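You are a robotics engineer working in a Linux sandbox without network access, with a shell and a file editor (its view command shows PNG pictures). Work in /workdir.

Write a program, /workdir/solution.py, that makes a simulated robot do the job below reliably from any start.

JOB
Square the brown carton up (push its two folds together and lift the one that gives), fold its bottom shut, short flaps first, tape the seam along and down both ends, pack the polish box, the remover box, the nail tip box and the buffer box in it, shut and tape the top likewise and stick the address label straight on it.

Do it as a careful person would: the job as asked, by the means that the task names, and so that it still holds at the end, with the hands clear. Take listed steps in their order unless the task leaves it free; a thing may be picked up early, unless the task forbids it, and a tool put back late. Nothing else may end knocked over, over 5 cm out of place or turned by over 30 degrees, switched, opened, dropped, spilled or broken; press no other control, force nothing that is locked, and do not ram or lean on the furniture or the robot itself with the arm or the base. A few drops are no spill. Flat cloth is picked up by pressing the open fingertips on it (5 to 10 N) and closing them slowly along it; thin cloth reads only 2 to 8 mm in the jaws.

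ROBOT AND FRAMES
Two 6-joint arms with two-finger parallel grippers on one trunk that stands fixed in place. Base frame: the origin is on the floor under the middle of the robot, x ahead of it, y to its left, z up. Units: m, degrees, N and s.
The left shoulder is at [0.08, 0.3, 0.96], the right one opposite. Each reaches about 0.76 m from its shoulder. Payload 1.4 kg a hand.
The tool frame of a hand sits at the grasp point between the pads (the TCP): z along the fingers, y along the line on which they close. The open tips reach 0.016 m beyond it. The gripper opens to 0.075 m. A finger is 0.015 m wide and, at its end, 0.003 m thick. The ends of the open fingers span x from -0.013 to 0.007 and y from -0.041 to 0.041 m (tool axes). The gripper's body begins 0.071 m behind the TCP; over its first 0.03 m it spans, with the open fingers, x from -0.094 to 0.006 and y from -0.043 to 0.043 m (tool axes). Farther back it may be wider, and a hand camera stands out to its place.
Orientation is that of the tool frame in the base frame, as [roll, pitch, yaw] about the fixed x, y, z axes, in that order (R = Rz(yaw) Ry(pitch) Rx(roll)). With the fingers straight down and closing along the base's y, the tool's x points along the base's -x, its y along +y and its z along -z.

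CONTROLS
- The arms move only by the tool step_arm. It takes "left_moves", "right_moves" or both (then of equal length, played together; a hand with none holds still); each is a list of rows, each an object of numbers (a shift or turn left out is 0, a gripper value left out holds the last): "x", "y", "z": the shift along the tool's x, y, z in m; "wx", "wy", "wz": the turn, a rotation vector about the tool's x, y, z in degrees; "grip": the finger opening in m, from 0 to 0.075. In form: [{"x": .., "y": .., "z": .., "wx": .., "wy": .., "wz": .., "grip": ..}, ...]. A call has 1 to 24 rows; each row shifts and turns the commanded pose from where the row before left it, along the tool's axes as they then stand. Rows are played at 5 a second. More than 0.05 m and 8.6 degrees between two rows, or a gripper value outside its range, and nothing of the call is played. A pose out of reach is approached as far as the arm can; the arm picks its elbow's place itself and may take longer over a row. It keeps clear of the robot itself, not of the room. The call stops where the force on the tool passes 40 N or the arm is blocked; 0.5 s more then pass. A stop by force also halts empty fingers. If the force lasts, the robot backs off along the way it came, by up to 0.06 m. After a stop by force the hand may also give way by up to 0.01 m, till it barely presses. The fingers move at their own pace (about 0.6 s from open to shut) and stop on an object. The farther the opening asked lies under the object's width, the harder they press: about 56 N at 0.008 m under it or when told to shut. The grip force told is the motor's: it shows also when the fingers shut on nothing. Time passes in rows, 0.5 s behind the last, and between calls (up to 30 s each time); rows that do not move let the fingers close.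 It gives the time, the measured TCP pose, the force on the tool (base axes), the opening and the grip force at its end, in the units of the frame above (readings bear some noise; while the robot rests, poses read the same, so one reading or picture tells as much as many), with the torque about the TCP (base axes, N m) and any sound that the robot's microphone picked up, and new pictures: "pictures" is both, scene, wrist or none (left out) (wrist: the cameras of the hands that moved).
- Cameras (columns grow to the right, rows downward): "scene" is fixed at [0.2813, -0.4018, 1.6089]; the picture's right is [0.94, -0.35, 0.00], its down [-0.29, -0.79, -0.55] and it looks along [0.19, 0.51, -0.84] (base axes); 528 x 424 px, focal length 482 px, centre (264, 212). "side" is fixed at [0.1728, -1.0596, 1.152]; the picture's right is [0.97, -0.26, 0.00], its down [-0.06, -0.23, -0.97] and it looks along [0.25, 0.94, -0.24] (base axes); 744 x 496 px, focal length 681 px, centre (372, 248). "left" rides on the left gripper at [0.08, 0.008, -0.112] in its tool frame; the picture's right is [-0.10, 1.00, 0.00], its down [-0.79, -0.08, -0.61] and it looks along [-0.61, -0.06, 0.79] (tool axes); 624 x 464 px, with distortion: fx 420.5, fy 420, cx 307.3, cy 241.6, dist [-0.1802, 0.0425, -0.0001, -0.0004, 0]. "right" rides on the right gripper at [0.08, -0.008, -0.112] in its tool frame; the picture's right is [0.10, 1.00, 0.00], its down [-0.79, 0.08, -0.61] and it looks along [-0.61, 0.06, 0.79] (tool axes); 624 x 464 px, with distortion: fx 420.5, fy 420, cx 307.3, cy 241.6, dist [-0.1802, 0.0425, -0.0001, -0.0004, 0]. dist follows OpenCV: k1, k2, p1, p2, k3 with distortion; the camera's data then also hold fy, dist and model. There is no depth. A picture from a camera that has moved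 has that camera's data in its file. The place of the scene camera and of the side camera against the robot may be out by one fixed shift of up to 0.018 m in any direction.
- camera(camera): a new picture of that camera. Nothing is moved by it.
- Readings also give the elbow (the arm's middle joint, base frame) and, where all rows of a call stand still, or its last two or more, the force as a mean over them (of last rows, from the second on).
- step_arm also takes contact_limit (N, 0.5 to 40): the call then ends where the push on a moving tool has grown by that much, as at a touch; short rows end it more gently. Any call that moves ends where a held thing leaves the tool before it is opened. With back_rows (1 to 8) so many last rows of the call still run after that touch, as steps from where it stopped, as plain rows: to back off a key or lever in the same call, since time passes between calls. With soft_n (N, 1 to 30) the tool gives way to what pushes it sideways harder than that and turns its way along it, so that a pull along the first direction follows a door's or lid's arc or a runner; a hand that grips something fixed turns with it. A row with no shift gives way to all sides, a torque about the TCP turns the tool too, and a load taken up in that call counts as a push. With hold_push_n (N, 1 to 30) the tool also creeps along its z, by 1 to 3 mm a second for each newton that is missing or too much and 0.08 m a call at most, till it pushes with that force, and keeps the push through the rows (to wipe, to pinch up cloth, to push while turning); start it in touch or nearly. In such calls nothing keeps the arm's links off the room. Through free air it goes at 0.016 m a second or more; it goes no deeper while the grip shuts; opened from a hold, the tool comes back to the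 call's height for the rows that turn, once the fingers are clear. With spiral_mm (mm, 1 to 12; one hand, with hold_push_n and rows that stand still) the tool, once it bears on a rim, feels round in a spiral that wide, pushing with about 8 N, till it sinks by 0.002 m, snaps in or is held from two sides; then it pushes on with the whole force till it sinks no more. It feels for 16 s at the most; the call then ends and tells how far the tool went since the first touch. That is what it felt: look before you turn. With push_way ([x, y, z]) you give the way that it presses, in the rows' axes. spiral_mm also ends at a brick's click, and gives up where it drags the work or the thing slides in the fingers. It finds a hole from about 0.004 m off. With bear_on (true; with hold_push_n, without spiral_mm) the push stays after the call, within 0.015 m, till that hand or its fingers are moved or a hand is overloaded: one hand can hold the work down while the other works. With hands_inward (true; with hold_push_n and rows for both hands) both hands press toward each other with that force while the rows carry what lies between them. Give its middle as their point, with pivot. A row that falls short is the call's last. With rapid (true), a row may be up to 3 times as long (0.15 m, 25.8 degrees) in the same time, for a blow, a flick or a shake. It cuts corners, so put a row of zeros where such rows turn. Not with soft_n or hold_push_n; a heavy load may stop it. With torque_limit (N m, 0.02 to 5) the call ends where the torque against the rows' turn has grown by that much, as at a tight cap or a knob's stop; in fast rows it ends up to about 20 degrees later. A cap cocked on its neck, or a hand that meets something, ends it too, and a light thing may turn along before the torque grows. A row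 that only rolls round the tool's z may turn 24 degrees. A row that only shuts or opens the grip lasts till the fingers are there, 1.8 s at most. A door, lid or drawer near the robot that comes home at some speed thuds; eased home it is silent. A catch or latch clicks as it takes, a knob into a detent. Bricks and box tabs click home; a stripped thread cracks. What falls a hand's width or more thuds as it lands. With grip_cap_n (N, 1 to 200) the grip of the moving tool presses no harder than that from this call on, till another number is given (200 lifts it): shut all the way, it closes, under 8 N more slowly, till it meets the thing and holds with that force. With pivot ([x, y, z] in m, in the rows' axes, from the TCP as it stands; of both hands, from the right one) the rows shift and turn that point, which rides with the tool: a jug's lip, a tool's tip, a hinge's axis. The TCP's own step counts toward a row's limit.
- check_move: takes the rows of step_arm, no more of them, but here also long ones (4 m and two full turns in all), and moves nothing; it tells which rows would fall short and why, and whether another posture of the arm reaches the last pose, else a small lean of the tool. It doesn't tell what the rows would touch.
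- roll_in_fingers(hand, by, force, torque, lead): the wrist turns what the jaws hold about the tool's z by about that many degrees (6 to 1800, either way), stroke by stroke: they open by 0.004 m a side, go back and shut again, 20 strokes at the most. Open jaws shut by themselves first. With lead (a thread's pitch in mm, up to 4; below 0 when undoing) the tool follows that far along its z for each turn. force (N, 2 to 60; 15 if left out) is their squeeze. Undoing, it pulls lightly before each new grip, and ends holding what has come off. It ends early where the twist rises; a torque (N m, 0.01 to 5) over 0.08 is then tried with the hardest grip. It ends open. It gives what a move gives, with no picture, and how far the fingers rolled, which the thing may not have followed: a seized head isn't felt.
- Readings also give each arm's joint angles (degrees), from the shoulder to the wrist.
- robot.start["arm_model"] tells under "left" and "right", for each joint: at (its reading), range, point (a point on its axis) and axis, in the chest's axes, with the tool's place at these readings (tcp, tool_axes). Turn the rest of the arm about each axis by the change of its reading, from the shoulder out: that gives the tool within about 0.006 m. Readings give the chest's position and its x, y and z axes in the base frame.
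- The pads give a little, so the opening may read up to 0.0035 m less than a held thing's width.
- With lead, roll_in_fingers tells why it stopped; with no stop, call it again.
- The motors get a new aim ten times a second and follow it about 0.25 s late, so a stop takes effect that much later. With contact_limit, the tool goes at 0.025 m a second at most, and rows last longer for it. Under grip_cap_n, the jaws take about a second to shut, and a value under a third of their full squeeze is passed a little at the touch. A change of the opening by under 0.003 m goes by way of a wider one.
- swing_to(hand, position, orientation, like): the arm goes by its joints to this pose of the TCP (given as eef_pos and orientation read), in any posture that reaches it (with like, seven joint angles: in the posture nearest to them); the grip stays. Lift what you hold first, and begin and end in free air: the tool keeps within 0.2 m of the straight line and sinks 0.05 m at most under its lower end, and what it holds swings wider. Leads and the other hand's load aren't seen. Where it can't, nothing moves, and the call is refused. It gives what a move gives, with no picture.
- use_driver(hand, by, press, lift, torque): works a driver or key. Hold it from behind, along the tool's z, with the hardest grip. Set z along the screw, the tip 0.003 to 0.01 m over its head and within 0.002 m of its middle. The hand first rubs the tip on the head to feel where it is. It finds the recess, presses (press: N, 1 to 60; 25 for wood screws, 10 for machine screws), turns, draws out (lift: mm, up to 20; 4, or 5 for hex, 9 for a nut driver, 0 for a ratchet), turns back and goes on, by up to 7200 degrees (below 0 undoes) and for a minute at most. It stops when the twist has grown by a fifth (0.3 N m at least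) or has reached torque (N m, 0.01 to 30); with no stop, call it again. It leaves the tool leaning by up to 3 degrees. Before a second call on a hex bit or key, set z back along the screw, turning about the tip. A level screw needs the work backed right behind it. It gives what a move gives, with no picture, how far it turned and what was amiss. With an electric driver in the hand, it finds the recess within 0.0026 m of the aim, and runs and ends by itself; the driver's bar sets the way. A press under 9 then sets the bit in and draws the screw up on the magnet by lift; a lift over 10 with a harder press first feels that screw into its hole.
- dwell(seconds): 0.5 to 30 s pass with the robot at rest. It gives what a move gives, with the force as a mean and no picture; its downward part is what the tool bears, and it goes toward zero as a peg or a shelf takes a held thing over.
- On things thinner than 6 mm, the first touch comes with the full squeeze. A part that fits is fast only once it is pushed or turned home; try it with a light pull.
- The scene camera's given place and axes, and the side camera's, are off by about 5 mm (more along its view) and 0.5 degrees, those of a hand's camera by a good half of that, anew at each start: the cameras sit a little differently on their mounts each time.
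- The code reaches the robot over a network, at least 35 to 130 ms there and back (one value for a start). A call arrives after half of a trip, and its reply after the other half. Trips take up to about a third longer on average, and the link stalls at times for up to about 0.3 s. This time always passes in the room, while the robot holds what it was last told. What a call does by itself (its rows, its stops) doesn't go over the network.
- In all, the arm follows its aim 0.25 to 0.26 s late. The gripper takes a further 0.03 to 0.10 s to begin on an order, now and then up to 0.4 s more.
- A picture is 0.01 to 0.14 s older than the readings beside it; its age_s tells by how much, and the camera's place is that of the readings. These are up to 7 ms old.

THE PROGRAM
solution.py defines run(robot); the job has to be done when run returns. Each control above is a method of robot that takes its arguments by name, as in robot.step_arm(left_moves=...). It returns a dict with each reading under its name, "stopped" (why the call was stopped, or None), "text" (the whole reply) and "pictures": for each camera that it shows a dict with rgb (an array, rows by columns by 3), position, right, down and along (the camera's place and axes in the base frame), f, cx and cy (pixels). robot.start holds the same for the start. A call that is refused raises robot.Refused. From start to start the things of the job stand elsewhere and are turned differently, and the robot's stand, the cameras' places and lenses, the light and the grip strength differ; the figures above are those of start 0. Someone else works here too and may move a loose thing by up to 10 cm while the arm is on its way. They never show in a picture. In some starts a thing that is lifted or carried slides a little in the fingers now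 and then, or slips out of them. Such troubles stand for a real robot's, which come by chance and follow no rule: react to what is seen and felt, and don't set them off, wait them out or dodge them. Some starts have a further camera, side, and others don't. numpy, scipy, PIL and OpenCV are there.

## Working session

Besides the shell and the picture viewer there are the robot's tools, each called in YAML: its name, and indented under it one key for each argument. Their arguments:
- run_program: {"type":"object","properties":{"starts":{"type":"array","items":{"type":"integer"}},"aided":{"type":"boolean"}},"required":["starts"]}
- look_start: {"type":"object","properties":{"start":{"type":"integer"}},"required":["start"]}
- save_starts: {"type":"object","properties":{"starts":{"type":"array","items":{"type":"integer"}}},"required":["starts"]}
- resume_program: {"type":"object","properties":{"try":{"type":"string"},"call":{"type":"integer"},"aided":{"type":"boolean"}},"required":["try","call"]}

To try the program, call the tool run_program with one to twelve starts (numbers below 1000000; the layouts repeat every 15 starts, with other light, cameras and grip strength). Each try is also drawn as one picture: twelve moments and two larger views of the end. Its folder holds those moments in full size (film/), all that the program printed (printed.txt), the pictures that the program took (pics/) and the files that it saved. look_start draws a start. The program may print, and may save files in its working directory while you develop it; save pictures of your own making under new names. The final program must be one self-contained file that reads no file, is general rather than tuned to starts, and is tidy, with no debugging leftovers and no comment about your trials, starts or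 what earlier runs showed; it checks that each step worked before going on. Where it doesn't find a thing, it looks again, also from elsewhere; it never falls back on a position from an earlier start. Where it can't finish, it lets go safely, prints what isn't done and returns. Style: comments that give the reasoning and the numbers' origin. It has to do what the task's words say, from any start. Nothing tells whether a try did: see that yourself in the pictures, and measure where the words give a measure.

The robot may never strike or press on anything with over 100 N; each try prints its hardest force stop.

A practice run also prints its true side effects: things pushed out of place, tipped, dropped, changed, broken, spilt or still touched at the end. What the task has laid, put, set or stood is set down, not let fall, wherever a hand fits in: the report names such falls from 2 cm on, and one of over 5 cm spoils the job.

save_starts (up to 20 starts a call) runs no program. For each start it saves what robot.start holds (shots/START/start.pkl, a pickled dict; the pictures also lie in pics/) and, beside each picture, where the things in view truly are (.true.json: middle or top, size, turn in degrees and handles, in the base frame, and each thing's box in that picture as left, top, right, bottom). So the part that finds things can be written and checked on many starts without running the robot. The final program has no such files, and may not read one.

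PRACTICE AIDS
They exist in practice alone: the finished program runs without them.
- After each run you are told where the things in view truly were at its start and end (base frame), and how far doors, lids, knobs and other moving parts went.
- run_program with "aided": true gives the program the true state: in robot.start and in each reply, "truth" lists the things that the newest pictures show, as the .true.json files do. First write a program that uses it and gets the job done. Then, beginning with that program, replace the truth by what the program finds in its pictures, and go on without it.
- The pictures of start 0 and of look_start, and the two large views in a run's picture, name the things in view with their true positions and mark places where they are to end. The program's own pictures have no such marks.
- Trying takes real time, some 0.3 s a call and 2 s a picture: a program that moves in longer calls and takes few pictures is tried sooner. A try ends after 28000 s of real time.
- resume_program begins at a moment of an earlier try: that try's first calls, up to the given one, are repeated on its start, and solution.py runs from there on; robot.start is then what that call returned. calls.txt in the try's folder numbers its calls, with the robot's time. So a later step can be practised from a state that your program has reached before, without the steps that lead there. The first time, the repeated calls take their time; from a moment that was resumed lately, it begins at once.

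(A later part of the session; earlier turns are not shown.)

```bash
cd /workdir; cat src/c_vision.py
```

```text
# ---------------------------------------------------------------------------------------------
# Seeing. Things are told by colour and placed by fitting a model's outline to that colour.
# ---------------------------------------------------------------------------------------------

# Hue, its half range, and the saturations between which a pixel comes to count, once white is white.
COLOURS = {"pink": (-12, 21, 0.1, 0.22), "red": (4, 13, 0.25, 0.55), "yellow": (54, 9, 0.35, 0.55),
           "green": (134, 28, 0.08, 0.2), "teal": (181, 15, 0.3, 0.55), "purple": (270, 26, 0.12, 0.34),
           "card": (36, 10, 0.14, 0.34), "tape": (33, 7, 0.45, 0.6)}
EYE = vec(0.08, 0.0, -0.112)  # a hand's camera in its tool frame


def ramp(value, start, end):
    return np.clip((value - start) / (end - start), 0, 1)


def white_in(rgb):
    """The colour of the bright, nearly grey pixels: table and walls."""
    pixels = cv2.blur(rgb, (5, 5)).reshape(-1, 3)[::5].astype(float)
    pale = pixels[(pixels.max(axis=1) < 250) & (pixels.min(axis=1) > 0.6 * pixels.max(axis=1))]
    return np.median(pale[pale.sum(axis=1) >= np.percentile(pale.sum(axis=1), 70)], axis=0)


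class View:
    """An undistorted picture, its camera's pose T, and which of its pixels the robot leaves clear."""

    def __init__(self, picture, T, white):
        self.T = T
        self.focal = vec(picture["f"], picture.get("fy", picture["f"]))
        self.centre = vec(picture["cx"], picture["cy"])
        lens = np.vstack([np.column_stack([np.diag(self.focal), self.centre]), UP])
        self.rgb = cv2.undistort(np.asarray(picture["rgb"]), lens, vec(*picture.get("dist", [0] * 5)))
        even = cv2.GaussianBlur(np.float32(self.rgb / white), (0, 0), 0.8)
        self.hue, self.saturation, self.value = cv2.split(cv2.cvtColor(even, cv2.COLOR_RGB2HSV))
        self.clear = np.ones_like(self.value)

    def pixels(self, points):
        local = apply(inv(self.T), points)
        return local[..., :2] / np.maximum(local[..., 2:], 0.005) * self.focal + self.centre

    def sample(self, image, points):
        """The image's values at a grid of points; 0 outside the picture."""
        return cv2.remap(image, np.float32(self.pixels(points)), None, cv2.INTER_LINEAR)

    def draw(self, parts, corner=(0, 0), zoom=1.0, size=None):
        """The silhouette of convex parts, in the whole picture or in a zoomed window on it."""
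        canvas = np.zeros(size[::-1] if size else self.value.shape, np.uint8)
        for part in parts:
            outline = np.int32(np.round((self.pixels(part) - corner) * zoom * 16))
            cv2.fillConvexPoly(canvas, cv2.convexHull(outline), 1, cv2.LINE_8, 4)
        return np.float32(canvas)

    def hide(self, parts, margin):
        """Leave out the pixels that show these parts, or anything within a margin of them."""
        rim = drum(0, 0, 1, 0, 0)[::4] @ self.T[:3, :3].T
        self.clear *= 1 - self.draw([(part[:, None] + room * rim).reshape(-1, 3)
                                     for part, room in zip(parts, np.broadcast_to(margin, len(parts)))
                                     if apply(inv(self.T), part)[:, 2].max() > 0.02])

    def colour(self, name):
        """For each pixel, how much it has a colour, and how much it counts."""
        if name == "white":  # the label, whose print is closed over
            paper = ramp(self.value, 0.45, 0.7) * ramp(self.saturation, 0.24, 0.16)
            return self.filled(paper), self.clear
        hue, spread, faint, full = COLOURS[name]
        has = (ramp(np.abs(wrap(self.hue - hue)), spread + 2, spread - 2)
               * ramp(self.saturation, faint, full) * (self.value > 0.1))
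        if name == "green":  # the board, with all that stands on it
            solid = cv2.morphologyEx(np.uint8(has * self.clear > 0.5), cv2.MORPH_OPEN, np.ones((2, 2)))
            _, patches = cv2.connectedComponents(cv2.dilate(solid, np.ones((9, 9))))
            largest = np.bincount(patches.ravel(), solid.ravel()).argmax()
            points = cv2.findNonZero(solid * (patches == largest))
            return (has if points is None else cv2.fillConvexPoly(0 * has, cv2.convexHull(points), 1)), self.clear
        if name not in ("card", "tape"):
            return (has if name == "red" else self.filled(has)), self.clear
        # Shaded card grows yellower as it grows richer; tape and the gun's board stay redder.
        cardlike = ramp(self.hue - 16 * self.saturation, 23.5, 25.5)
        if name == "tape":
            return has * (1 - cardlike), self.clear
        taped = has * (1 - cardlike) * (self.saturation > 0.55)
        dark = (self.value < 0.33) & (cv2.blur(has * cardlike, (9, 9)) < 0.8)  # may well be in front of it
        return has * cardlike, self.clear * (1 - cv2.dilate(np.uint8(dark), np.ones((3, 3)))) * (1 - taped)

    @staticmethod
    def filled(has):
        """The same patches without the holes that print leaves in them."""
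        solid = cv2.morphologyEx(np.uint8(has > 0.5), cv2.MORPH_CLOSE, np.ones((5, 5)))
        outlines = cv2.findContours(solid, cv2.RETR_EXTERNAL, cv2.CHAIN_APPROX_SIMPLE)[0]
        return np.maximum(has, cv2.erode(cv2.drawContours(solid, outlines, -1, 1, -1), np.ones((3, 3))))


def locate(views, colour, size, near, reach, yaws):
    """The level rectangle of a size that best shows a colour within reach of a point, or None."""
    colours = [view.colour(colour) for view in views]
    cell = max(min(size) / 12, reach / 70)
    steps = np.arange(-reach - max(size), reach + max(size), cell)
    grid = np.stack([*np.meshgrid(steps, steps), np.zeros((len(steps),) * 2)], axis=2)
    best, most = None, 0.25  # what is seen to match must outweigh what doesn't by this share
    for yaw in yaws:
        points = apply(level(near[0], near[1], yaw, near[2]), grid)
        votes = sum(view.sample((2 * has - 1) * counts, points) for view, (has, counts) in zip(views, colours))
        voters = sum(view.sample(counts, points) for view, (_, counts) in zip(views, colours))
        score = cv2.blur(votes / np.maximum(voters, 1), (round(size[0] / cell), round(size[1] / cell)))
        score = cv2.GaussianBlur(score, (0, 0), 1) * (np.linalg.norm(grid, axis=2) < reach)
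        if score.max() > most:
            x, y, z = points.reshape(-1, 3)[score.argmax()]
            best, most = level(x, y, yaw, z), score.max()
    return best


def fingertip_in(views, expected):
    """The direction in which a hand's camera sees the top of its dark, shut fingers, over a changing ground."""
    view = views[-1]
    left, top = np.int32(view.pixels(expected)) - 35
    patch = np.median([each.value[top:top + 70, left:left + 70] for each in views], axis=0)
    dark = cv2.connectedComponents(np.uint8(patch < (np.median(patch[0]) + patch.min()) / 2))[1]
    rows, columns = np.nonzero(dark == dark[-1, patch[-1].argmin()])
    return (vec(left + columns[rows < rows.min() + 3].mean(), top + rows.min() - 0.5) - view.centre) / view.focal


class Window:
    """The part of a view round a model, scaled so that the model is about 220 pixels across."""

    def __init__(self, view, colour, parts):
        pixels = np.clip(view.pixels(np.vstack(parts)), 0, view.value.shape[::-1])
        extent = np.ptp(pixels, axis=0)
        self.view, self.zoom = view, min(220 / max(extent.max(), 1), 3.0)
        self.corner = pixels.min(axis=0) - 50 / self.zoom
        self.size = tuple(int(n) // 12 * 12 for n in extent * self.zoom + 110)
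        cut = self.zoom * np.column_stack([np.eye(2), -self.corner])
        self.has, self.counts = (cv2.warpAffine(image, cut, self.size) for image in view.colour(colour))

    def draw(self, parts):
        return self.view.draw(parts, self.corner, self.zoom, self.size)

    def misfit(self, parts, blur):
        """The blurred difference, weighted so that 30 pixels of outline are one measurement."""
        shrink = blur // 2
        small = cv2.resize(self.counts * (self.draw(parts) - self.has), None,
                           fx=1 / shrink, fy=1 / shrink, interpolation=cv2.INTER_AREA)
        return cv2.GaussianBlur(small, (0, 0), blur / shrink).ravel() * shrink / math.sqrt(4 * blur)


class Fit:
    """The values for which model(values), a list of convex parts, best covers a colour.

    Gauss-Newton on silhouettes from blurred to sharp; spread is how far each value may be from its
    guess. match is 1 where the colour ends just at the outline and 0 where it has nothing to do with it.
    """

    def __init__(self, views, colour, model, guess, spread):
        guess = np.asarray(guess, float)
        free = np.diag(np.asarray(spread, float))[np.asarray(spread) > 0]
        x = np.zeros(len(free))
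        for blur in (24, 12, 6, 4, 2):
            if blur > 6:
                windows = [Window(view, colour, model(guess + x @ free)) for view in views]
            for _ in range(3):
                values = guess + x @ free
                parts = model(values)
                size = np.ptp(np.vstack(parts), axis=0).max()
                slopes = []
                for way in free:  # differences over a step that moves the model by about half the blur
                    moved = 100 * np.abs(np.vstack(model(values + way / 100)) - np.vstack(parts)).max()
                    step = (blur + 2) * size / 500 / moved
                    ahead, behind = model(values + step * way), model(values - step * way)
                    slopes.append(np.concatenate([window.misfit(ahead, blur) - window.misfit(behind, blur)
                                                  for window in windows]) / (2 * step))
                slopes = np.array(slopes)
                information = slopes @ slopes.T + np.eye(len(x))
                misfit = np.concatenate([window.misfit(parts, blur) for window in windows])
                x -= np.linalg.solve(information, slopes @ misfit + x)
        self.values = guess + x @ free
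        self.covariance = free.T @ np.linalg.inv(information) @ free
        bands = np.zeros((2, 2))  # coloured and counted pixels just inside and just outside the outline
        for window in windows:
            shape = window.draw(model(self.values))
            for sums, change in zip(bands, (cv2.erode, cv2.dilate)):
                band = np.abs(change(shape, np.ones((11, 11))) - change(shape, np.ones((25, 25)))) * window.counts
                sums += (band * window.has).sum(), band.sum()
        inside, outside = bands[:, 0] / np.maximum(bands[:, 1], 300)
        self.match = inside - outside


class Eyes:
    """Takes views with the cameras' poses corrected and the arms masked out."""

    def __init__(self, robot, arms):
        self.robot, self.arms = robot, arms
        pictures = robot.start["pictures"]
        self.white = {camera: white_in(np.asarray(picture["rgb"])) for camera, picture in pictures.items()}
        self.fixed = [camera for camera in pictures if camera not in SIDE]
        self.mount = {}  # a hand camera's pose in its tool frame, a fixed one's in the base frame
        for camera, picture in pictures.items():
            axes = np.column_stack([picture["right"], picture["down"], picture["along"]])
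            T = pose(picture["position"], Rotation.from_matrix(axes).as_matrix())
            self.mount[camera] = inv(arms.read(camera)) @ T if camera in SIDE else T

    def view(self, camera):
        arms = self.arms
        T = arms.at(camera) @ self.mount[camera] if camera in SIDE else self.mount[camera]
        view = View(self.robot.camera(camera=camera)["pictures"][camera], T, self.white[camera])
        for hand in SIDE:
            view.hide(hand_parts(arms.at(hand), arms.opening(hand)), 0.003 if hand == camera else 0.01)
            if hand != camera:
                balls = arm_balls(hand, arms.joints(hand))
                view.hide(balls[:, None, :3], balls[:, 3] + 0.015)
        return view

    def views(self, *cameras):
        return [self.view(camera) for camera in cameras]


# ---------------------------------------------------------------------------------------------
# The things of the job, with their measured sizes.
# ---------------------------------------------------------------------------------------------

LENGTH, WIDTH, HEIGHT = 0.21, 0.15, 0.096  # the carton, between its creases
FLAP, CARD = 0.075, 0.0035
END, BROAD = LENGTH / 2 + CARD, WIDTH / 2 + CARD  # from its middle to the outside of its walls
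NEAR, LEFT, FAR, RIGHT = range(4)
BOARD = TABLE + 0.006  # top of the two work boards
GREEN_BOARD = cuboid(-0.17, 0.17, -0.115, 0.115, -0.006, 0.006)
BOXES = {"polish box": ("pink", (0.098, 0.05, 0.034)), "remover box": ("teal", (0.096, 0.038, 0.038)),
         "nail tip box": ("purple", (0.078, 0.048, 0.022)), "buffer box": ("yellow", (0.076, 0.05, 0.027))}

# The label's frame is at its middle, with x from its free end into the feeder that it lies on.
LABEL = cuboid(-0.045, 0.045, -0.03, 0.03, 0.0, 0.0005)
FEEDER = cuboid(-0.021, 0.097, -0.06, 0.06, -0.075, 0.0)
LABEL_ON_BOARD = vec(0.068, -0.019, 0.081)

# The gun lies on its side. Its frame is in the middle of its handle, x toward the roller, z up.
HANDLE = cuboid(-0.06, 0.06, -0.011, 0.011, -0.017, 0.017)
HUB = drum(0.142, 0.029, 0.036, 0.024, 0.027)
ROLL = drum(0.142, 0.029, 0.052, -0.024, 0.024)
ROLLER, ROLLER_RADIUS = vec(0.235, -0.032, 0.0), 0.012
LEAD = np.vstack([drum(*ROLLER[:2], ROLLER_RADIUS, -0.024, 0.024), ROLL[4:6]])  # tape from roll to roller
GUN_HALF = 0.029  # half its thickness
NOSE = ROLLER + (ROLLER_RADIUS, 0, -GUN_HALF)  # what stays on the board when the handle is lifted
GUN_POINTS = np.vstack([HANDLE, ROLL, drum(*ROLLER[:2], ROLLER_RADIUS, -GUN_HALF, GUN_HALF)[::3],
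                        [(x, -0.2 * x, -GUN_HALF) for x in (0.07, 0.11, 0.15, 0.19)]])
GUN_WEIGHT, GUN_MIDDLE = 4.7, vec(0.11, 0.015, 0.0)
GUN_BOARD = cuboid(-0.06, 0.28, -0.068, 0.092, -GUN_HALF - 0.05, -GUN_HALF)


def box_shape(name):
    """A box's corners, from its middle."""
    return cuboid(-0.5, 0.5, -0.5, 0.5, -0.5, 0.5) * BOXES[name][1]


class Carton:
    """The carton's place and shape.

    Its frame is at its middle, with y along its length and z toward its upper flaps. When it lies,
    those point toward the robot. corner is the angle between its walls: 90 when it is square.
    Flaps are listed near, left, far, right; at 0 they are open in line with their walls, at 90 shut.
    """

    def __init__(self, x, y, yaw, corner, *flaps, lying=False):
        self.values = vec(x, y, yaw, corner, *(flaps or [0] * 8))
        self.lying, self.corner = lying, corner
        self.upper, self.lower = self.values[4:8], self.values[8:]
        self.spot = level(x, y, yaw)
        if lying:
            self.frame = self.spot @ pose((0, 0, CARD + WIDTH / 2 * sin(corner)), turn(Y, -90))
        else:  # on its lower flaps if they are open
            self.frame = self.spot @ pose((0, 0, HEIGHT / 2 + (CARD if min(self.lower) > 60 else FLAP)))
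        self.rim = self.frame @ pose((0, 0, HEIGHT / 2))

    def at(self, spot):
        return Carton(*spot[:2, 3], yaw_of(spot), *self.values[3:], lying=self.lying)

    def tipped(self):
        """The carton after a quarter turn away from the robot."""
        flaps = self.values[4:] if self.lying else self.values[4:][[6, 5, 4, 7, 2, 1, 0, 3]]
        return Carton(*self.values[:3], 90, *flaps, lying=not self.lying)

    def with_flaps(self, near, left, far, right):
        return Carton(*self.values[:3], 90, near, left, far, right, *self.lower)

    def wall(self, side):
        """A pose in the middle of a wall's inner face, with x outward; half the wall's length and height."""
        across = WIDTH / 2 * vec(sin(self.corner), -cos(self.corner), 0)
        middle, outward = ((-across, 180), (Y * LENGTH / 2, self.corner),
                           (across, 0), (-Y * LENGTH / 2, self.corner + 180))[side]
        # The short flaps hinge one thickness lower, to lie under the long ones.
        half, high = (WIDTH / 2, HEIGHT / 2 - CARD) if side % 2 else (LENGTH / 2, HEIGHT / 2)
        return self.frame @ pose(middle, turn(UP, outward)), half, high

    def flap(self, side, angle=None):
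        """A pose in the middle of an upper flap's crease, with x outward and z along the flap."""
        wall, _, high = self.wall(side)
        return wall @ pose((0, 0, high), turn(Y, -(self.upper[side] if angle is None else angle)))

    def parts(self):
        """Its four walls and eight flaps as cuboids."""
        parts = []
        for side in range(4):
            wall, half, high = self.wall(side)
            parts.append(apply(wall, cuboid(0, CARD, -half, half, -high, high)))
            for s, angle in ((1, self.upper[side]), (-1, self.lower[side])):
                hinge = wall @ pose((0, 0, s * high), turn(Y, -s * angle))
                parts.append(apply(hinge, cuboid(0, CARD, 0.002 - half, half - 0.002, 0, s * FLAP)))
        return parts
```

```bash
cd /workdir; cat src/d_bench.py
```

```text
# ---------------------------------------------------------------------------------------------
# The bench: where everything is, and how the hands get about among it.
# ---------------------------------------------------------------------------------------------

def lack(value, wanted):
    """The cost of a margin that is less than wanted."""
    return 3 * max(0.0, 1 - value / wanted) ** 2


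def leaning(lean, dip):
    """Tool axes with the fingers' flat sides facing left and right, the wrist leant to the left."""
    return turn(X, -lean) @ hand_axes(0, dip)


def both(value):
    return dict.fromkeys(SIDE, value)


def wall_on_top(carton, views):
    """Whether the carton's top shows the pale colour of card in full light, not the rich one of its shaded inside."""
    corners = np.vstack(carton.parts())
    middle = vec(*(corners.min(axis=0) + corners.max(axis=0))[:2] / 2, corners[:, 2].max())
    grid = middle + [[(x, y, 0) for x in np.linspace(-0.05, 0.05, 15)] for y in np.linspace(-0.06, 0.06, 15)]
    seen = np.concatenate([view.sample(view.saturation, grid)[view.sample(view.clear, grid) > 0.9] for view in views])
    return np.sum(np.abs(seen - 0.42) < 0.12) > 0.68 * len(seen)


class Bench:
    def __init__(self, robot):
        self.arms = Arms(robot)
        self.eyes = Eyes(robot, self.arms)
        self.things = {"stand": STAND}  # cuboids to keep clear of, by name
        self.places = {}  # poses of the gun, the label and the boxes
        self.taken_from = {}  # by hand: its pose when it took the box or the label that it holds
        self.hold = None  # the right hand's pose in the gun's frame
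        self.carton = None
        self.edge = None  # x of the table's front edge

    # ----- planning

    def blocks(self, *but):
        return Blocks([part for name, parts in self.things.items() if name not in but for part in parts])

    def shape(self, hand, q, opening):
        """Balls round the fingers with what they hold, and round the rest of the arm."""
        T = chain(hand, q)[0]
        *fingers, body = hand_parts(T, opening)
        if hand in self.arms.load:
            fingers.append(apply(T, self.arms.load[hand][0]))
        return balls_of(np.vstack(fingers)), np.vstack([balls_of(body), arm_balls(hand, q)])

    def strain(self, stances, blocks, carton=None, opening=0.0):
        """How near the worst stance comes to joint limits and collisions; fingers may touch the carton."""
        costs = []
        for stance in stances:
            cost, shapes = 0.0, []
            for hand, T in stance.items():
                q = joints_for(hand, T)
                fingers, arm = self.shape(hand, np.clip(q, LOWEST, HIGHEST), opening)
                shapes.append(np.vstack([fingers, arm]))
                # A wrist at its stop only tilts the hand a little, so it is allowed more.
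                cost += sum(lack(room, 14) for room in np.minimum(q - LOWEST, HIGHEST - q) + (0, 0, -1, 4, 7, 4))
                cost += lack(blocks.gap(fingers), 0.01) + lack(blocks.gap(arm), 0.02)
                cost += lack((arm[:, 2] - arm[:, 3]).min() - TABLE, 0.02)
                cost += lack(carton.gap(arm), 0.012) if carton else 0.0
            costs.append(cost + (lack(apart(*shapes), 0.04) if len(shapes) == 2 else 0.0))
        return max(costs)

    def choose(self, stances, *ranges, opening=0.0):
        """The parameters, within ranges of (preferred, low, high), that make stances(...) easiest."""
        blocks, carton = self.blocks(), Blocks(self.carton.parts())
        how = search(lambda *how: self.strain(stances(*how), blocks, carton, opening), *ranges)
        if self.strain(stances(*how), blocks, carton, opening) > 30:
            raise Trouble("the hands can't get at the work")
        return how

    def crowding(self, carton, overhang=0.0):
        """How near the carton comes to other things and to the table's edge."""
        corners = np.array(carton.parts())
        points = np.vstack([corners + share * (corners[:, np.arange(8) ^ 2] - corners) for share in (0, 0.33)])
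        points = points.reshape(-1, 3)
        return (lack(self.blocks().gap(balls_of(points)), 0.018)
                + lack(points[:, 0].min() + overhang - self.edge, 0.035))

    def travel(self, goal, grip=None):
        """Take hands through free air; after a stop, once more by a new route and slowly."""
        try:
            self.follow(self.route_to(goal), grip or {}, 0.24)
        except Trouble:
            self.follow(self.route_to(goal), grip or {}, 0.08)
        self.arms.settle(goal)

    def follow(self, stances, grip, speed):
        """The fingers open or shut halfway, where they are farthest from everything."""
        half = len(stances) // 2 * any(abs(self.arms.opening(hand) - opening) > 0.002 for hand, opening in grip.items())
        self.arms.move(*stances[:half], speed=speed)
        self.arms.move(*stances[half:], speed=speed, rest=2, grip=grip)

    def route_to(self, goal):
        """Stances along the shortest clear one of some routes, each of them straight in the joints."""
        arms = self.arms
        blocks = Blocks(sum(self.things.values(), [cuboid(0.15, 2, -2, 2, 0, TABLE)])
                        + (self.carton.parts() if self.carton else []))

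        def joints(hand, T, lift):
            return posture(hand, shifted(T, lift * UP))

        def route(rise, drop, by_park=False):
            stops = [[joints(hand, arms.at(hand), 0), joints(hand, arms.at(hand), rise), *[PARKED] * by_park,
                      joints(hand, T, drop), joints(hand, T, 0)] for hand, T in goal.items()]
            stops = np.array(stops).transpose(1, 0, 2)
            return np.vstack([stops[:1]] + [np.linspace(a, b, math.ceil(np.abs(b - a).max() / 6) + 1)[1:]
                                            for a, b in zip(stops, stops[1:])])

        def risk(way):
            gaps = []
            for angles in way:
                q = {hand: arms.joints(hand) for hand in SIDE} | dict(zip(goal, angles))
                shapes = {hand: np.vstack(self.shape(hand, q[hand], arms.opening(hand))) for hand in SIDE}
                gaps.append([blocks.gap(shapes[hand]) for hand in goal] + [apart(*shapes.values())])
            gaps, steps = np.array(gaps), 0.004 * np.arange(len(way))[:, None]
            # Near its ends a route can be no clearer than they are.
            wanted = np.minimum(0.035, np.minimum(gaps[0] + steps, gaps[-1] + steps[::-1]))
            return np.maximum(wanted - gaps - 0.004, 0).max() + 0.0003 * len(way)

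        lifts = (0.0, 0.06, 0.14, 0.24)
        way = min([route(rise, drop) for rise in lifts for drop in lifts] + [route(0.1, 0.1, True)], key=risk)
        return [{hand: chain(hand, q)[0] for hand, q in zip(goal, angles)} for angles in way[1:]]

    def park(self, *hands):
        self.travel({hand: chain(hand, PARKED)[0] for hand in hands})

    def back_off(self):
        """After a mishap: empty hands let go of the card and draw back; a loaded one rises."""
        arms = self.arms
        arms.move({hand: arms.at(hand) for hand in SIDE}, rest=3,
                  grip={hand: min(arms.opening(hand) + 0.012, 0.075) for hand in SIDE
                        if hand not in arms.load and arms.opening(hand) > 0.0012})
        drawn = {hand: arms.at(hand) @ pose(-0.055 * UP * (hand not in arms.load)) for hand in SIDE}
        arms.move(drawn, {hand: shifted(T, 0.03 * UP) for hand, T in drawn.items()})

    def look_at(self, target, headings, dip=82, away=0.36, gaze=30, opening=0.075):
        """Aim the cameras of the hands named in headings at a point, and take their views.

        gaze is the line of sight's angle to the fingers; beyond 32 degrees they are in its way.
        """
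        blocks, stance = self.blocks(), {hand: self.arms.at(hand) for hand in SIDE if hand not in headings}
        carton = Blocks(self.carton.parts())
        for hand, wish in headings.items():
            aside = 0.03 * SIDE[hand] * Y * (len(headings) - 1)  # two hands each keep to their side

            def aimed(heading, pitch, roll, far):
                axes = hand_axes(heading, pitch, roll)
                return {hand: tip_pose(target + aside - far * axes @ (-sin(gaze), 0, cos(gaze)), axes, EYE)}

            def cost(*how):
                sight = balls_of(np.linspace(apply(aimed(*how)[hand], EYE), target, 6)[1:4], 0.03)
                return self.strain([stance | aimed(*how)], blocks, carton, 0.075) + lack(blocks.gap(sight), 0.05)

            stance |= aimed(*search(cost, (wish, wish - 40, wish + 40), (dip, dip - 40, dip + 30), (0, -30, 30),
                                    (away, away - 0.06, away + 0.1)))
        self.travel({hand: stance[hand] for hand in headings}, dict.fromkeys(headings, opening))
        return self.eyes.views(*headings)

    # ----- finding things

    def find_flat_carton(self):
        """Roughly, anywhere on the table: by the fixed cameras, else by the hands' from two places."""
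        for swing in (None, 25, 50):
            if swing:
                self.travel({hand: chain(hand, PARKED + vec(swing, 0, 0, 0, 0, 0))[0] for hand in SIDE})
            views = self.eyes.views(*(SIDE if swing else self.eyes.fixed))
            spot = locate(views, "card", (HEIGHT + 2 * FLAP, LENGTH + WIDTH), (0.4, 0, TABLE), 0.4,
                          range(-60, 61, 4))
            if spot is not None:
                self.carton = Carton(*spot[:2, 3], yaw_of(spot), 2, lying=True)
                return self.fit_carton(views)
        raise Trouble("the flat carton was not found")

    def fit_carton(self, views, corner=0, flaps=0, shift=0.03):
        """Bring self.carton up to date; the arguments tell how unsure its shape is. Gives the match."""
        old = self.carton
        legs = 5 * (not old.lying and min(old.lower) < 60)  # it sways when it stands on open flaps
        fit = Fit(views, "card", lambda values: Carton(*values, lying=old.lying).parts(), old.values,
                  [shift, shift, 300 * shift, corner, *np.broadcast_to(flaps, 4), legs, 0, legs, 0])
        if fit.match > 0.6:
            self.carton = Carton(*fit.values, lying=old.lying)
        return fit.match

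    def carton_views(self):
        yaw = yaw_of(self.carton.spot)
        middle = np.vstack(self.carton.parts()).mean(axis=0)
        views = self.look_at(middle, {hand: yaw - 55 * s for hand, s in SIDE.items()}, away=0.4)
        return views + self.eyes.views("scene")

    def see_carton(self, views=None, or_else=(), **unsure):
        """Fit the carton in the given views or in new ones; if it isn't where it was, seek it.

        or_else lists other states that it may be in.
        """
        if views and self.fit_carton(views, **unsure) > 0.8:
            return
        states = [self.carton, *or_else]
        for attempt in range(4):
            views, found = self.carton_views(), []
            for state in states:
                size = np.ptp(apply(inv(state.spot), np.vstack(state.parts())), axis=0)[:2]
                spot = locate(views, "card", size, state.frame[:3, 3], 0.3,
                              yaw_of(state.spot) + np.arange(-45, 46, 5)) if attempt == 1 else None
                self.carton = state if spot is None else state.at(spot)
                found.append((self.fit_carton(views, **unsure), self.carton))
            # Lying and standing, it has nearly the same outline.
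            match, self.carton = max(found, key=lambda fit: fit[0] + 0.3 * (fit[1].lying == wall_on_top(fit[1], views)))
            if match > 0.8 - 0.03 * attempt and attempt != 1:
                return
            if attempt:
                states = [state.at(self.carton.spot) for state in states]
        raise Trouble("the carton does not look as it should")

    def sighting(self, view, spread):
        """The flat carton's pose in a camera's frame, and the Fit that gave it."""
        spot, parts = self.carton.spot, self.carton.at(level(0, 0, 0)).parts()
        view.clear *= cv2.erode(np.uint8(view.value > 0.42), np.ones((5, 5)))  # no part of it is in shade

        def placed(x):
            return spot @ pose(x[:3], spin(x[3:]))

        fit = Fit([view], "card", lambda x: [apply(placed(x), part - TABLE * UP) for part in parts], np.zeros(6), spread)
        return inv(view.T) @ placed(fit.values), fit

    def calibrate(self):
        """Find the joints' offsets and the cameras' mounts that make all views of the flat carton agree."""
        arms, eyes, sights, tips = self.arms, self.eyes, [], {}
        middle = self.carton.spot[:3, 3]
        for hand, s in SIDE.items():
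            bearing, views = atan(*(middle - SHOULDER[hand])[1::-1]), []
            for heading, dip in ((70, 100), (45, 62), (0, 105), (-10, 58), (-50, 68), (-70, 100)):
                views += self.look_at(middle, {hand: bearing + s * heading}, dip, opening=0.0)
                seen, fit = self.sighting(views[-1], [0.03] * 3 + [4] * 3)
                if fit.match > 0.75:  # beside the fit's own error, play in the joints: 2 mm, 0.4 degrees
                    noise = fit.covariance + np.diag([0.002] * 3 + [0.4] * 3) ** 2
                    sights.append((hand, arms.joints(hand) - arms.offset[hand], seen,
                                   np.linalg.cholesky(np.linalg.inv(noise)).T))
            tips[hand] = fingertip_in(views, apply(arms.at(hand), APEX))
            self.park(hand)
        # How far the joints (degrees) and a camera's mount (m, degrees) are commonly off.
        usual = vec(0.6, 0.6, 1.0, 1.5, 1.5, 2.5, 0.003, 0.003, 0.003, 0.3, 0.3, 0.3)

        def corrected(x):
            return {hand: (error[:6], eyes.mount[hand] @ pose(error[6:9], spin(error[9:])))
                    for hand, error in zip(SIDE, x[3:].reshape(2, -1) * usual)}

        def misfit(x):
            spot, better, terms = level(*x[:3]), corrected(x), [x[3:]]
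            for hand, q, seen, weight in sights:
                offset, mount = better[hand]
                found = chain(hand, q + offset)[0] @ mount @ seen
                terms.append(weight @ [*apply(inv(spot), found[:3, 3]), *twist(spot, found)])
            for hand, (_, mount) in better.items():  # the fingertip is seen to within 0.003 radians
                apex = apply(inv(mount), APEX)
                terms.append((apex[:2] / apex[2] - tips[hand]) / 0.003)
            # A stray sighting counts less.
            return np.concatenate(terms[:1] + [term / (1 + term @ term / 12) ** 0.35 for term in terms[1:]])

        x = least_squares(misfit, [*self.carton.values[:3], *np.zeros(2 * len(usual))], x_scale="jac").x
        return level(*x[:3]), corrected(x)

    def survey(self):
        """Calibrate on the flat carton, again if it was moved meanwhile, and find everything else."""
        self.arms.move(grip=both(0.0), rest=1)
        self.park(*SIDE)
        self.find_flat_carton()
        for _ in range(3):
            before = self.carton.spot
            spot, better = self.calibrate()
            self.find_flat_carton()
            if distance(before, self.carton.spot) < 0.005:
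                break
        self.carton = self.carton.at(spot)
        for hand in SIDE:
            self.arms.offset[hand], self.eyes.mount[hand] = better[hand]
        views = self.eyes.views(*self.eyes.fixed)
        for camera, view in zip(self.eyes.fixed, views):
            seen, fit = self.sighting(view, [0.015] * 3 + [0.5, 0.5, 1])
            if fit.match > 0.6:
                view.T = self.eyes.mount[camera] = spot @ inv(seen)
        # The boxes are for the left hand and the gun for the right: seek each on that side.
        self.find_board(views, spot[:3, 3] + 0.37 * Y)
        self.find_gun(spot[:3, 3] + (-0.05, -0.3, 0), 0.3)
        # The gun's board lies 0.03 from the table's edge; the leaflet stands 0.38 or more behind
        # that edge, 0.27 high and leaning back.
        self.edge = self.things["gun board"][0][:, 0].mean() - 0.2
        foot = pose((self.edge + 0.385, spot[1, 3], TABLE), turn(Y, 15))
        self.things["leaflet"] = [apply(foot, cuboid(0, 0.1, -0.3, 0.35, -0.05, 0.28))]

    def seek(self, hand, colour, parts, near, reach, views=(), match=0.6):
        """The level pose of a thing whose first part is a cuboid round its origin, at the height of near.

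        It is sought in the given views, then in that hand's from one place after another.
        """
        size = np.ptp(parts[0], axis=0)[:2]
        for heading, aside in ((None, 0), (0, 0), (-45, 0), (45, 0), (20, 0.15), (-20, -0.15), (10, 0)):
            if heading is not None:
                bearing = atan(*(near - SHOULDER[hand])[1::-1])
                views = self.look_at(near + aside * Y, {hand: bearing + heading}, 100, 0.4, 22)
            spot = locate(views, colour, size, near, reach, range(-90, 90, 5)) if views else None
            if spot is not None:
                spot, quality = max((self.refine(views, colour, parts, spot @ level(0, 0, end, 0))
                                     for end in (0, 180)[:len(parts)]), key=lambda found: found[1])
                if quality > match:
                    return spot
                near = spot[:3, 3]
        raise Trouble(f"nothing {colour} of the right size was found")

    @staticmethod
    def refine(views, colour, parts, spot):
        """The level pose near spot at which the parts best cover a colour, and how well all of them show."""
        def placed(x):
            return level(*x, spot[2, 3])

        fit = Fit(views, colour, lambda x: [apply(placed(x), part) for part in parts],
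                  [*spot[:2, 3], yaw_of(spot)], (0.02, 0.02, 15))
        spot = placed(fit.values)
        seen = min(max(view.sample(view.clear, apply(spot, part)[None]).mean() for view in views) for part in parts)
        return spot, fit.match * min(1.0, 0.1 + 1.5 * seen)

    def find_board(self, views, near):
        """The green board, and on it the four boxes and the label's feeder."""
        board, views = self.seek("left", "green", [GREEN_BOARD], near, 0.3, views[:1], 0), []
        for heading in (-35, 35):
            views += self.look_at(board[:3, 3], {"left": heading}, 105, 0.44, 26)
            board = self.seek("left", "green", [GREEN_BOARD], board[:3, 3], 0.15, views, 0)
        for name in BOXES:
            self.find_box(name, board[:3, 3], 0.3, views)
        if np.median([apply(inv(board), self.places[name][:3, 3])[0] for name in BOXES]) > 0:
            board = board @ level(0, 0, 180, 0)  # the feeder is on the half without the boxes
        self.things["green board"] = [apply(board, GREEN_BOARD)]
        self.find_label(board @ pose(LABEL_ON_BOARD), views)

    def find_box(self, name, near, reach, views=(), hand="left"):
        colour, (_, _, height) = BOXES[name]
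        board = Blocks(self.things.get("green board", [cuboid(-2, 2, -2, 2, 0, 1)]))
        floor = BOARD if board.gap(balls_of([(*near[:2], TABLE)])) < 0 else TABLE
        self.places[name] = self.seek(hand, colour, [box_shape(name)], vec(*near[:2], floor + height / 2), reach, views)
        self.things[name] = [apply(self.places[name], box_shape(name))]

    def find_label(self, spot, views):
        self.places["label"], match = self.refine(views, "white", [LABEL], spot)
        self.things["feeder"] = [apply(self.places["label"], FEEDER)]
        return match

    def find_gun(self, near, reach, views=()):
        """By its red parts: the handle and the hub of the roll."""
        gun = self.places["gun"] = self.seek("right", "red", [HANDLE, HUB], vec(*near[:2], BOARD + GUN_HALF), reach, views)
        self.things.setdefault("gun board", [apply(gun, GUN_BOARD)])
        self.things["gun"] = [apply(gun, part) for part in (
            HANDLE, cuboid(0.09, 0.194, -0.023, 0.081, -GUN_HALF, GUN_HALF),
            cuboid(0.19, 0.25, -0.045, 0.03, -GUN_HALF, GUN_HALF))]
```

```bash
cd /workdir; cat src/f_close.py src/z_run.py; cat dev/hook.py dev/build.py dev/tri.sh dev/lg.sh
```

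```text
    # ----- shutting the flaps

    def pinch(self, *hands):
        """Shut the fingers on card, which reads 2 to 4 mm in them."""
        self.arms.shut(*hands)
        if not all(0.0012 < self.arms.opening(hand) < 0.008 for hand in hands):
            raise Trouble("a flap is not between the fingers")

    def carry_by_short_flaps(self, spot):
        """Pinch both short flaps, which holds the carton square, and set it at a spot."""
        goal = self.carton.at(spot).with_flaps(self.carton.upper[NEAR], 0, self.carton.upper[FAR], 0)

        def plan():
            dips = self.choose(lambda first, last: [by_short_flaps(self.carton, first), by_short_flaps(self.carton, first, 0.06),
                                                    by_short_flaps(goal, last)], (58, 35, 75), (58, 42, 70), opening=0.05)
            return by_short_flaps(self.carton, dips[0], 0.06), *dips

        first, dip = self.approach(plan, both(0.05))
        self.arms.move(by_short_flaps(self.carton, first))
        self.pinch(*SIDE)
        self.arms.move(by_short_flaps(self.carton, first, 0.006), by_short_flaps(goal, dip, 0.006), by_short_flaps(goal, dip), rest=2)
        self.carton = goal
        return dip

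    def shutting_spot(self):
        """Where the wrists can best turn to the long flaps and the gun still reaches the left wall."""
        blocks, (x, y, yaw) = self.blocks(), self.work_spot()

        def cost(x, y, yaw, *dips):
            carton = self.carton.at(level(x, y, yaw))
            groups = [[by_long_flap(carton, hand, angle, dip, back) for angle, back in ((0, 0), (0, 0.02), (74, 0))]
                      for hand, dip in zip(SIDE, dips)]
            groups += [[by_short_flaps(carton, 55)], [rolling(carton, gun_hold(-58), END + 0.005, 20, off=0.01)]]
            return self.crowding(carton) + sum(self.strain(stances, blocks) for stances in groups)

        return level(*search(cost, (x, x - 0.04, x + 0.05), (min(y, -0.04), y - 0.12, y + 0.04),
                             (yaw - 7, yaw - 22, yaw + 8), (18, -5, 30), (8, -12, 30))[:3])

    def fold_short_flaps(self):
        """Both hands fold them in; then the right one spans their gap and holds both."""
        arms, dip = self.arms, 58

        def folding(hand, angle, radius, opening, lean, dip, force=0.0):
            """The hand's outer finger bears on the flap at a radius from its crease."""
            s = SIDE[hand]
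            flap, corner = self.carton.flap(LEFT if s > 0 else RIGHT, angle), APEX + s * opening / 2 * Y
            T = tip_pose(apply(flap, (CARD, 0.008 * s, radius)), self.carton.rim[:3, :3] @ leaning(s * lean, dip), corner)
            return {hand: pushing(hand, T, -force * flap[:3, 0], corner)}

        def both_at(angles, force=0.0):
            return {hand: folding(hand, a, 0.05, 0.04, np.clip(a / 2, 0, 25), dip, force)[hand] for hand, a in zip(SIDE, angles)}

        start = self.carton.upper[[LEFT, RIGHT]] - 12
        if start.max() < 15:
            dip, start = self.carry_by_short_flaps(self.shutting_spot()), vec(0, 0)
            arms.move(both_at(start), grip=both(0.04), rest=2)
        else:  # they were folded before
            self.travel({hand: shifted(T, 0.05 * UP) for hand, T in both_at(start).items()}, both(0.04))
            arms.move(both_at(start))
        # A crease of this length takes about 0.2 N m.
        arms.move(*[both_at(angles, 4) for angles in np.linspace(start, (97, 97), 11)], speed=0.05, rest=2)
        self.carton = self.carton.with_flaps(self.carton.upper[NEAR], 95, self.carton.upper[FAR], 95)
        self.expect(both_at((97, 97)), 0.018, "a short flap did not fold")
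        arms.move(folding("left", 100, 0.034, 0.0, 35, dip, 3), grip={"left": 0.0}, rest=1)
        arms.move(folding("right", 97, 0.066, 0.075, 20, 54), grip={"right": 0.075}, rest=1)
        arms.move(folding("right", 97, 0.0675, 0.075, 0, 54), rest=2)

    def expect(self, stance, within, otherwise):
        if any(distance(T, self.arms.at(hand)) > within for hand, T in stance.items()):
            raise Trouble(otherwise)

    def fold_long_flaps(self):
        """The left hand leans the far flap over the short ones, the right hand the near one; then each is laid flat.

        They are pinched to be bent, as a push would shove the light carton. The left hand ends astride the seam.
        """
        arms, sides, openings = self.arms, LONG_FLAP, {"left": 0.052, "right": 0.0}

        def pinching(*how):
            return by_long_flap(self.carton, *how)

        def pressing(hand, angle, heading, dip, force=0.0, off=0.0):
            """The left hand is open and presses with its far finger, so that the other comes onto the near flap."""
            flap = self.carton.flap(sides[hand], angle)
            T = tip_pose(apply(flap, (CARD + 0.001 + off, 0.055, 0.056)),
                         self.carton.rim[:3, :3] @ hand_axes(heading, dip), APEX + openings[hand] / 2 * Y)
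            return {hand: pushing(hand, T, -force * flap[:3, 0], APEX)}

        def note(hand, angle):
            self.carton = self.carton.with_flaps(*np.where(np.arange(4) == sides[hand], angle, self.carton.upper))

        def bend(hand, angle):
            start = self.carton.upper[sides[hand]]
            arms.move(*[pinching(hand, a, dips[hand]) for a in np.linspace(start, angle, 6)], rest=2)
            note(hand, angle)

        def take_hold(hand):
            start, others = self.carton.upper[sides[hand]], {each: arms.at(each) for each in SIDE}
            dips[hand], = self.choose(lambda dip: [others | pinching(hand, a, dip) for a in (start, 50)]
                                      + [pinching(hand, 74, dip), pinching(hand, start, dip, 0.02)], (10, -12, 30), opening=0.04)
            self.travel(pinching(hand, start, dips[hand], 0.04), {hand: 0.045})
            arms.move(pinching(hand, start, dips[hand]))
            self.pinch(hand)

        def lay_flat(hand):
            bend(hand, 74)
            arms.move(pinching(hand, 74, dips[hand]), rest=12)  # the crease takes a few seconds to set
            bend(hand, 42)  # where it then rests by itself
            arms.move(grip={hand: 0.025}, rest=2)
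            arms.move(pinching(hand, 42, dips[hand], 0.05), speed=0.1)
            heading, others = -90 * SIDE[hand], {each: arms.at(each) for each in SIDE}
            how = self.choose(lambda *how: [others | pressing(hand, a, *how) for a in (42, 90)],
                              (heading, heading - 20, heading + 15), (45, 30, 65))
            self.travel(pressing(hand, 42, *how, off=0.025), {hand: openings[hand]})
            arms.move(*[pressing(hand, a, *how, min(a / 6 - 6, 6.5)) for a in range(42, 91, 8)], pressing(hand, 90, *how, 16), speed=0.05, rest=2)
            note(hand, 90)
            self.expect(pressing(hand, 90, *how), 0.025, "a long flap did not fold")
            if apply(inv(self.carton.rim) @ arms.at(hand), APEX)[2] > 0.014:
                raise Trouble("a long flap does not lie flat")

        dips = {}
        take_hold("left")
        bend("left", 52)
        take_hold("right")
        bend("left", 72)  # only now are the short flaps so low that the near one can't wedge on their edges
        bend("right", 52)
        bend("left", 54)  # these fingers reach beyond their flap, into the near one's way
        lay_flat("right")
        lay_flat("left")
        arms.move({"right": shifted(arms.at("right"), 0.05 * UP)})

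    def shut_flaps(self):
        for _ in range(4):
            try:
                self.fold_short_flaps()
                return self.fold_long_flaps()
            except Trouble:
                self.back_off()
            self.see_flaps()
        raise Trouble("the flaps do not fold shut")

    def see_flaps(self):
        """Flaps that were let go spring back to about 0.6 of their bend."""
        self.carton = self.carton.with_flaps(*(0.6 * self.carton.upper))
        self.see_carton(flaps=30)

    # ----- ending

    def clear_hands(self):
        """Put down whatever is still held, and take both hands away from the work."""
        if "gun's place" in self.places and "gun" not in self.things:
            self.put_gun_back()
        for hand in list(self.arms.load):
            self.lower_load(hand)
        self.park(*SIDE)

    def lower_load(self, hand):
        """Set a box or the label down where it was taken from."""
        T = self.taken_from[hand]
        self.travel({hand: shifted(T, 0.05 * UP)})
        self.arms.move({hand: T}, rest=2)
        del self.arms.load[hand]
        self.arms.move(grip={hand: min(self.arms.opening(hand) + 0.015, 0.075)}, rest=3)
        self.arms.move({hand: T @ pose(-0.05 * UP)})


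def run(robot):
    job = Job(robot)
    steps = [("find the things", job.survey),
             ("square the carton up", job.square_up),
             ("turn it bottom up", job.stand_bottom_up),
             ("fold the bottom shut", job.shut_flaps),
             ("tape the bottom", job.tape_seam),
             ("turn it upright", job.stand_upright),
             ("pack the four boxes", job.pack),
             ("fold the top shut", job.shut_flaps),
             ("tape the top", job.tape_seam),
             ("stick the label on", job.stick_label)]
    try:
        try:
            while steps:
                steps[0][1]()
                del steps[0]
        except (Trouble, robot.Refused) as trouble:
            print(f"Stopped, as {trouble}. Not done: {', '.join(what for what, _ in steps)}.")
            job.back_off()
        job.clear_hands()
    except (Trouble, robot.Refused) as trouble:
        print(f"The hands could not be cleared, as {trouble}.")

# ======================= development harness =======================
import pickle, base64, sys, time, traceback, zlib
np.set_printoptions(precision=3, suppress=True, linewidth=200)
LOG = open("log.txt", "w")
def log(*a): print(*a, file=LOG); LOG.flush()
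def where():
    f = sys._getframe(1); out = []
    while f:
        if isinstance(f.f_locals.get("self"), Bench) and f.f_code.co_name[0] != "<" and not f.f_code.co_name.startswith("_"): out.append("%s:%d" % (f.f_code.co_name, f.f_lineno))
        f = f.f_back
    return "<".join(out[:2])
class Spy:
    def __init__(s, robot):
        s.robot, s.start, s.Refused, s.n, s.truth, s.t = robot, robot.start, robot.Refused, 0, {}, 0
        s.note(robot.start)
    def note(s, r):
        s.t = r.get("time", s.t)
        for t in r.get("truth") or []: s.truth[t["name"]] = dict(t, n=s.n)
    def carton(s):
        model = {"left wall": (0, .107, 0), "right wall": (0, -.107, 0), "back wall": (0, 0, .077), "": (0, 0, -.077)}
        piv = {"%s %s flap" % (a, e): (k * x, y, z) for e, k in (("top", 1), ("bottom", -1)) for a, x, y, z in (("left", .0445, .107, 0), ("right", .0445, -.107, 0), ("front", .048, 0, -.077), ("back", .048, 0, .077))}
        A, B, txt = [], [], []
        fresh = {n[13:]: t for n, t in s.truth.items() if n.startswith("brown carton") and t["n"] >= s.moved}
        w = [t["now"] if "back" not in n else 180 - t["now"] for n, t in fresh.items() if n.endswith("wall")]
        if w: s.w = w[0]
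        for n, t in sorted(fresh.items(), key=lambda kv: kv[0].split()[::-1]):
            if n in model: A.append(model[n]); B.append(t["centre"])
            if n in piv: A.append(piv[n]); B.append(t["pivot"]); txt.append("%s%s%.0f" % (n[0], n.split()[1][0].upper(), t["now"]))
        if len(A) < 3: return None, " ".join(txt)
        A, B = np.array(A), np.array(B); A = np.column_stack([A[:, 0], A[:, 1] - A[:, 2] * cos(s.w) * .974, A[:, 2] * sin(s.w)])
        import warnings; warnings.simplefilter("ignore")
        R = Rotation.align_vectors(B - B.mean(0), A - A.mean(0))[0].as_matrix(); K = pose(B.mean(0) - R @ A.mean(0), R)
        return K, "C%s y%.0f p%.0f r%.0f w%.0f %s" % (K[:3, 3], atan(-K[0, 1], K[1, 1]), atan(-K[2, 0], K[2, 2]), math.degrees(math.asin(K[2, 1])), s.w, " ".join(txt))
    moved, w = 0, 2
    def gun(s, job, stance):
        rim = job.carton.rim; G = job.arms.at("right") @ inv(job.hold); want = apply(inv(rim) @ stance["right"] @ inv(job.hold), ROLLER); g = s.truth["red tape gun"]
        h = vec(*g["handles"][0])
        a, b, K = apply(inv(G), h), apply(inv(G), g["centre"]) - (.094, .017, 0), s.carton()[0]
        log("   roller off", np.int32(1000 * (apply(inv(rim) @ G, ROLLER) - want)), "true", None if K is None else np.int32(1000 * (apply(inv(rim) @ G, ROLLER + a + 2.5 * (b - a) * (0, 1, 1)) - want - apply(inv(job.carton.frame), K[:3, 3]))), "" if g["n"] == s.n else "stale")
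    def step_arm(s, **k):
        r = s.robot.step_arm(**k); s.n += 1; s.moved = s.n; s.note(r); a = s.job.arms; a.reply = r; txt = ""
        for h in SIDE:
            if h + "_moves" in k: txt += " %s%s e%s F%s w%.0f" % (h[0].upper(), a.tip(h, pose()), np.int32(np.round((a.read(h) - a.aim[h])[:3, 3] * 1000)), np.int32(np.round(r[h + "_ft_force"])), r[h + "_gripper_width"] * 1000)
        c = s.carton()[1]; same = c == getattr(s, "last", ""); s.last = c
        log(re.sub(r"\[ +", "[", re.sub(r"\b0\.", ".", re.sub(" +", " ", "#%d t%.0f %s%s %s %s %s" % (s.n, s.t, where(), txt, "" if same else "| " + c, "STOP " + r["stopped"][:90] if r["stopped"] else "", " ".join(l[:130] for l in r["text"].split("\n") if re.search("out of reach|sound|heard|thud|click", l[:60])))))))
        for name, cam in SNAP:
            if name in where() and cam in s.job.eyes.mount: s.camera(camera=cam)
        return r
    def camera(s, **k):
        r = s.robot.camera(**k); s.n += 1; s.note(r); return r
    def __getattr__(s, name):
        def call(**k):
            r = getattr(s.robot, name)(**k); s.n += 1; s.note(r); return r
        return call
_fit, _search, _view = Fit.__init__, search, Eyes.view
def _fit2(self, views, colour, model, guess, spread):
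    t0 = time.process_time(); _fit(self, views, colour, model, guess, spread); SPY.fits = SPY.__dict__.get("fits", 0) + 1
    name = {"red": "red tape gun", "white": "address label", **{c: n for n, (c, _) in BOXES.items()}}.get(colour); t = SPY.truth.get(name, {})
    log("   fit%d %s %s m%.2f %s %.1fs true %s" % (SPY.fits, where(), colour, self.match, " ".join(("%.3f" if abs(sp) < .2 else "%.1f") % v for v, sp in zip(self.values, spread) if sp), time.process_time() - t0,
        SPY.carton()[1] if colour == "card" else (t.get("handles", [t.get("centre")])[0], t.get("yaw"))))
    ims = []
    for v in views:
        im = v.rgb[..., ::-1].copy(); im[v.clear < .5, 0] = 120
        cv2.drawContours(im, cv2.findContours(np.uint8(v.colour(colour)[0] > .5), 1, 1)[0], -1, (0, 255, 0), 1)
        for part in model(self.values): cv2.polylines(im, [cv2.convexHull(np.int32(v.pixels(part) * 16))], True, (0, 0, 255), 1, cv2.LINE_AA, 4)
        ims.append(cv2.resize(im, (im.shape[1] * 424 // im.shape[0], 424), interpolation=cv2.INTER_AREA))
    cv2.imwrite("fit%03d.jpg" % SPY.fits, np.hstack(ims))
    pickle.dump(dict(views=[v.name for v in views], colour=colour, guess=guess, spread=spread, values=self.values), open("fit%03d.pkl" % SPY.fits, "wb"))
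def _view2(self, camera):
    v = _view(self, camera); v.name = "view%03d_%s.pkl" % (SPY.n, camera)
    pickle.dump(dict(jpg=cv2.imencode(".png", v.rgb)[1], T=v.T, focal=v.focal, centre=v.centre, clear=np.packbits(v.clear > .5), white=self.white[camera], truth=SPY.truth, K=SPY.carton()[0], at={h: self.arms.at(h) for h in SIDE}), open(v.name, "wb"))
    return v
def search(cost, *ranges):
    t0 = time.process_time(); p = _search(cost, *ranges); c = cost(*p)
    if c > .3 or "look_at" not in where(): log("   search %s %s cost %.2f%s %.1fs" % (where(), " ".join("%.3g" % v for v in p), c, " !!" * int(c > 1.5), time.process_time() - t0))
    return p
Fit.__init__, Eyes.view = _fit2, _view2
Trouble.__init__ = lambda s, why: log("TROUBLE", where(), why[:100])
def run(robot):
    global SPY
    SPY = Spy(robot)
    if STATE:
        job, SPY.n, SPY.truth, SPY.w = pickle.loads(zlib.decompress(base64.b64decode(STATE))); d = job; job = Job.__new__(Job); job.__dict__.update(d)
        for k, cls in (("arms", Arms), ("eyes", Eyes)): o = cls.__new__(cls); o.__dict__.update(d[k]); o.robot = SPY; setattr(job, k, o)
        fresh = Job(SPY if "pictures" in robot.start and robot.start["pictures"] else SPY)
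        for a, b in ((job, fresh), (job.arms, fresh.arms)): a.__dict__ = {**b.__dict__, **a.__dict__}
        job.eyes.arms = job.arms; job.carton = Carton(*d["carton"][0], lying=d["carton"][1])
    else: job = Job(SPY)
    SPY.job = job
    try:
        for step in STEPS:
            log("== %s (call %d)" % (step, SPY.n)); exec(step if "(" in step else "job.%s()" % step, globals(), dict(job=job))
            d = dict(job.__dict__, carton=(job.carton.values, job.carton.lying))
            for k in ("arms", "eyes"): d[k] = {a: b for a, b in d[k].__dict__.items() if a not in ("robot", "arms")}
            d["arms"]["reply"] = {k: v for k, v in job.arms.reply.items() if k not in ("pictures", "truth", "text")}
            open("state_%s.txt" % re.sub(r"\W", "", step), "w").write("%d\n%s" % (SPY.n, base64.b64encode(zlib.compress(pickle.dumps((d, SPY.n, SPY.truth, SPY.w)))).decode()))
    except Exception as e:
        log(traceback.format_exc()[-700:]); print("FAILED", step, repr(e)[:100])
    print(SPY.carton()[1])
#!/usr/bin/env python3
"""build.py 'step;step' [state file] [snap=name:cam,..] [extra=file]  |  build.py final"""
import sys,glob,py_compile
src="".join(open(f).read() for f in sorted(glob.glob('/workdir/src/*.py')))
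if sys.argv[1]!='final':
    state,snap,extra=None,[],''
    for a in sys.argv[2:]:
        if a.startswith('snap='): snap=[tuple(x.split(':')) for x in a[5:].split(',')]
        elif a.startswith('extra='): extra=open(a[6:]).read()
        else: n,state=open(a).read().split('\n'); print('resume at call',n)
    src+=open('/workdir/dev/hook.py').read()+extra+"\nSTEPS=%r\nSNAP=%r\nSTATE=%r\n"%(sys.argv[1].split(';'),snap,state)
open('/workdir/solution.py','w').write(src); py_compile.compile('/workdir/solution.py',doraise=True)
#!/bin/bash
# tri.sh RUN [max lines]: troubles of all starts of a run
for d in /workdir/runs/$1_start*; do echo "--- ${d##*start} $(grep '^==' $d/log.txt | tail -1)"; grep -e TROUBLE -e '!!' -e '   bare' -e thud -e STOP $d/log.txt | grep -v -e 'search plan:' -e 'search steady' -e 'search plan_opening' | sed -E 's/<[a-z_]+:[0-9]+//; s/\| C.*(STOP|heard)/\1/; s/; the commanded.*//; s/stopped in row//; s/ +/ /g' | cut -c1-130 | head -${2:-8}; done
#!/bin/bash
# lg.sh RUN_startN [from-regex] [max lines] [width] [lines after first TROUBLE]
f=/workdir/runs/$1/log.txt
awk -v p="${2:-.}" '$0 ~ p {s=1} s' $f | grep -v -e 'sighting' -e '^  File' -e '^    ' -e '^[~^ ]*$' -e 'search.*cost 0\.[0-4]' | awk '!/^#[0-9]* t[0-9]* travel/ || /STOP|reach/' | awk -v k=${5:-3} '/^TROUBLE/ && !t {t=NR} !t || NR<=t+k' | sed -E 's/ [bflr][BT]-?[012]\b//g; s/<[a-z_]+:[0-9]+//; s/ w0\b//g; s/ r-?0\b//; s/ t[0-9]+ / /; s/ e\[(-?[0-3] ?){3}\]//g; s/ F\[(-?[0-3] ?){3}\]//g; s/ [0-9.]+s( true|$)/\1/; s/ bB90 fB90 lB90 rB90/ B90/; s/ bT90 fT90 lT90 rT90/ T90/; s/ +/ /g; s/\b0\././g' | head -${3:-60} | cut -c1-${4:-180}
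```

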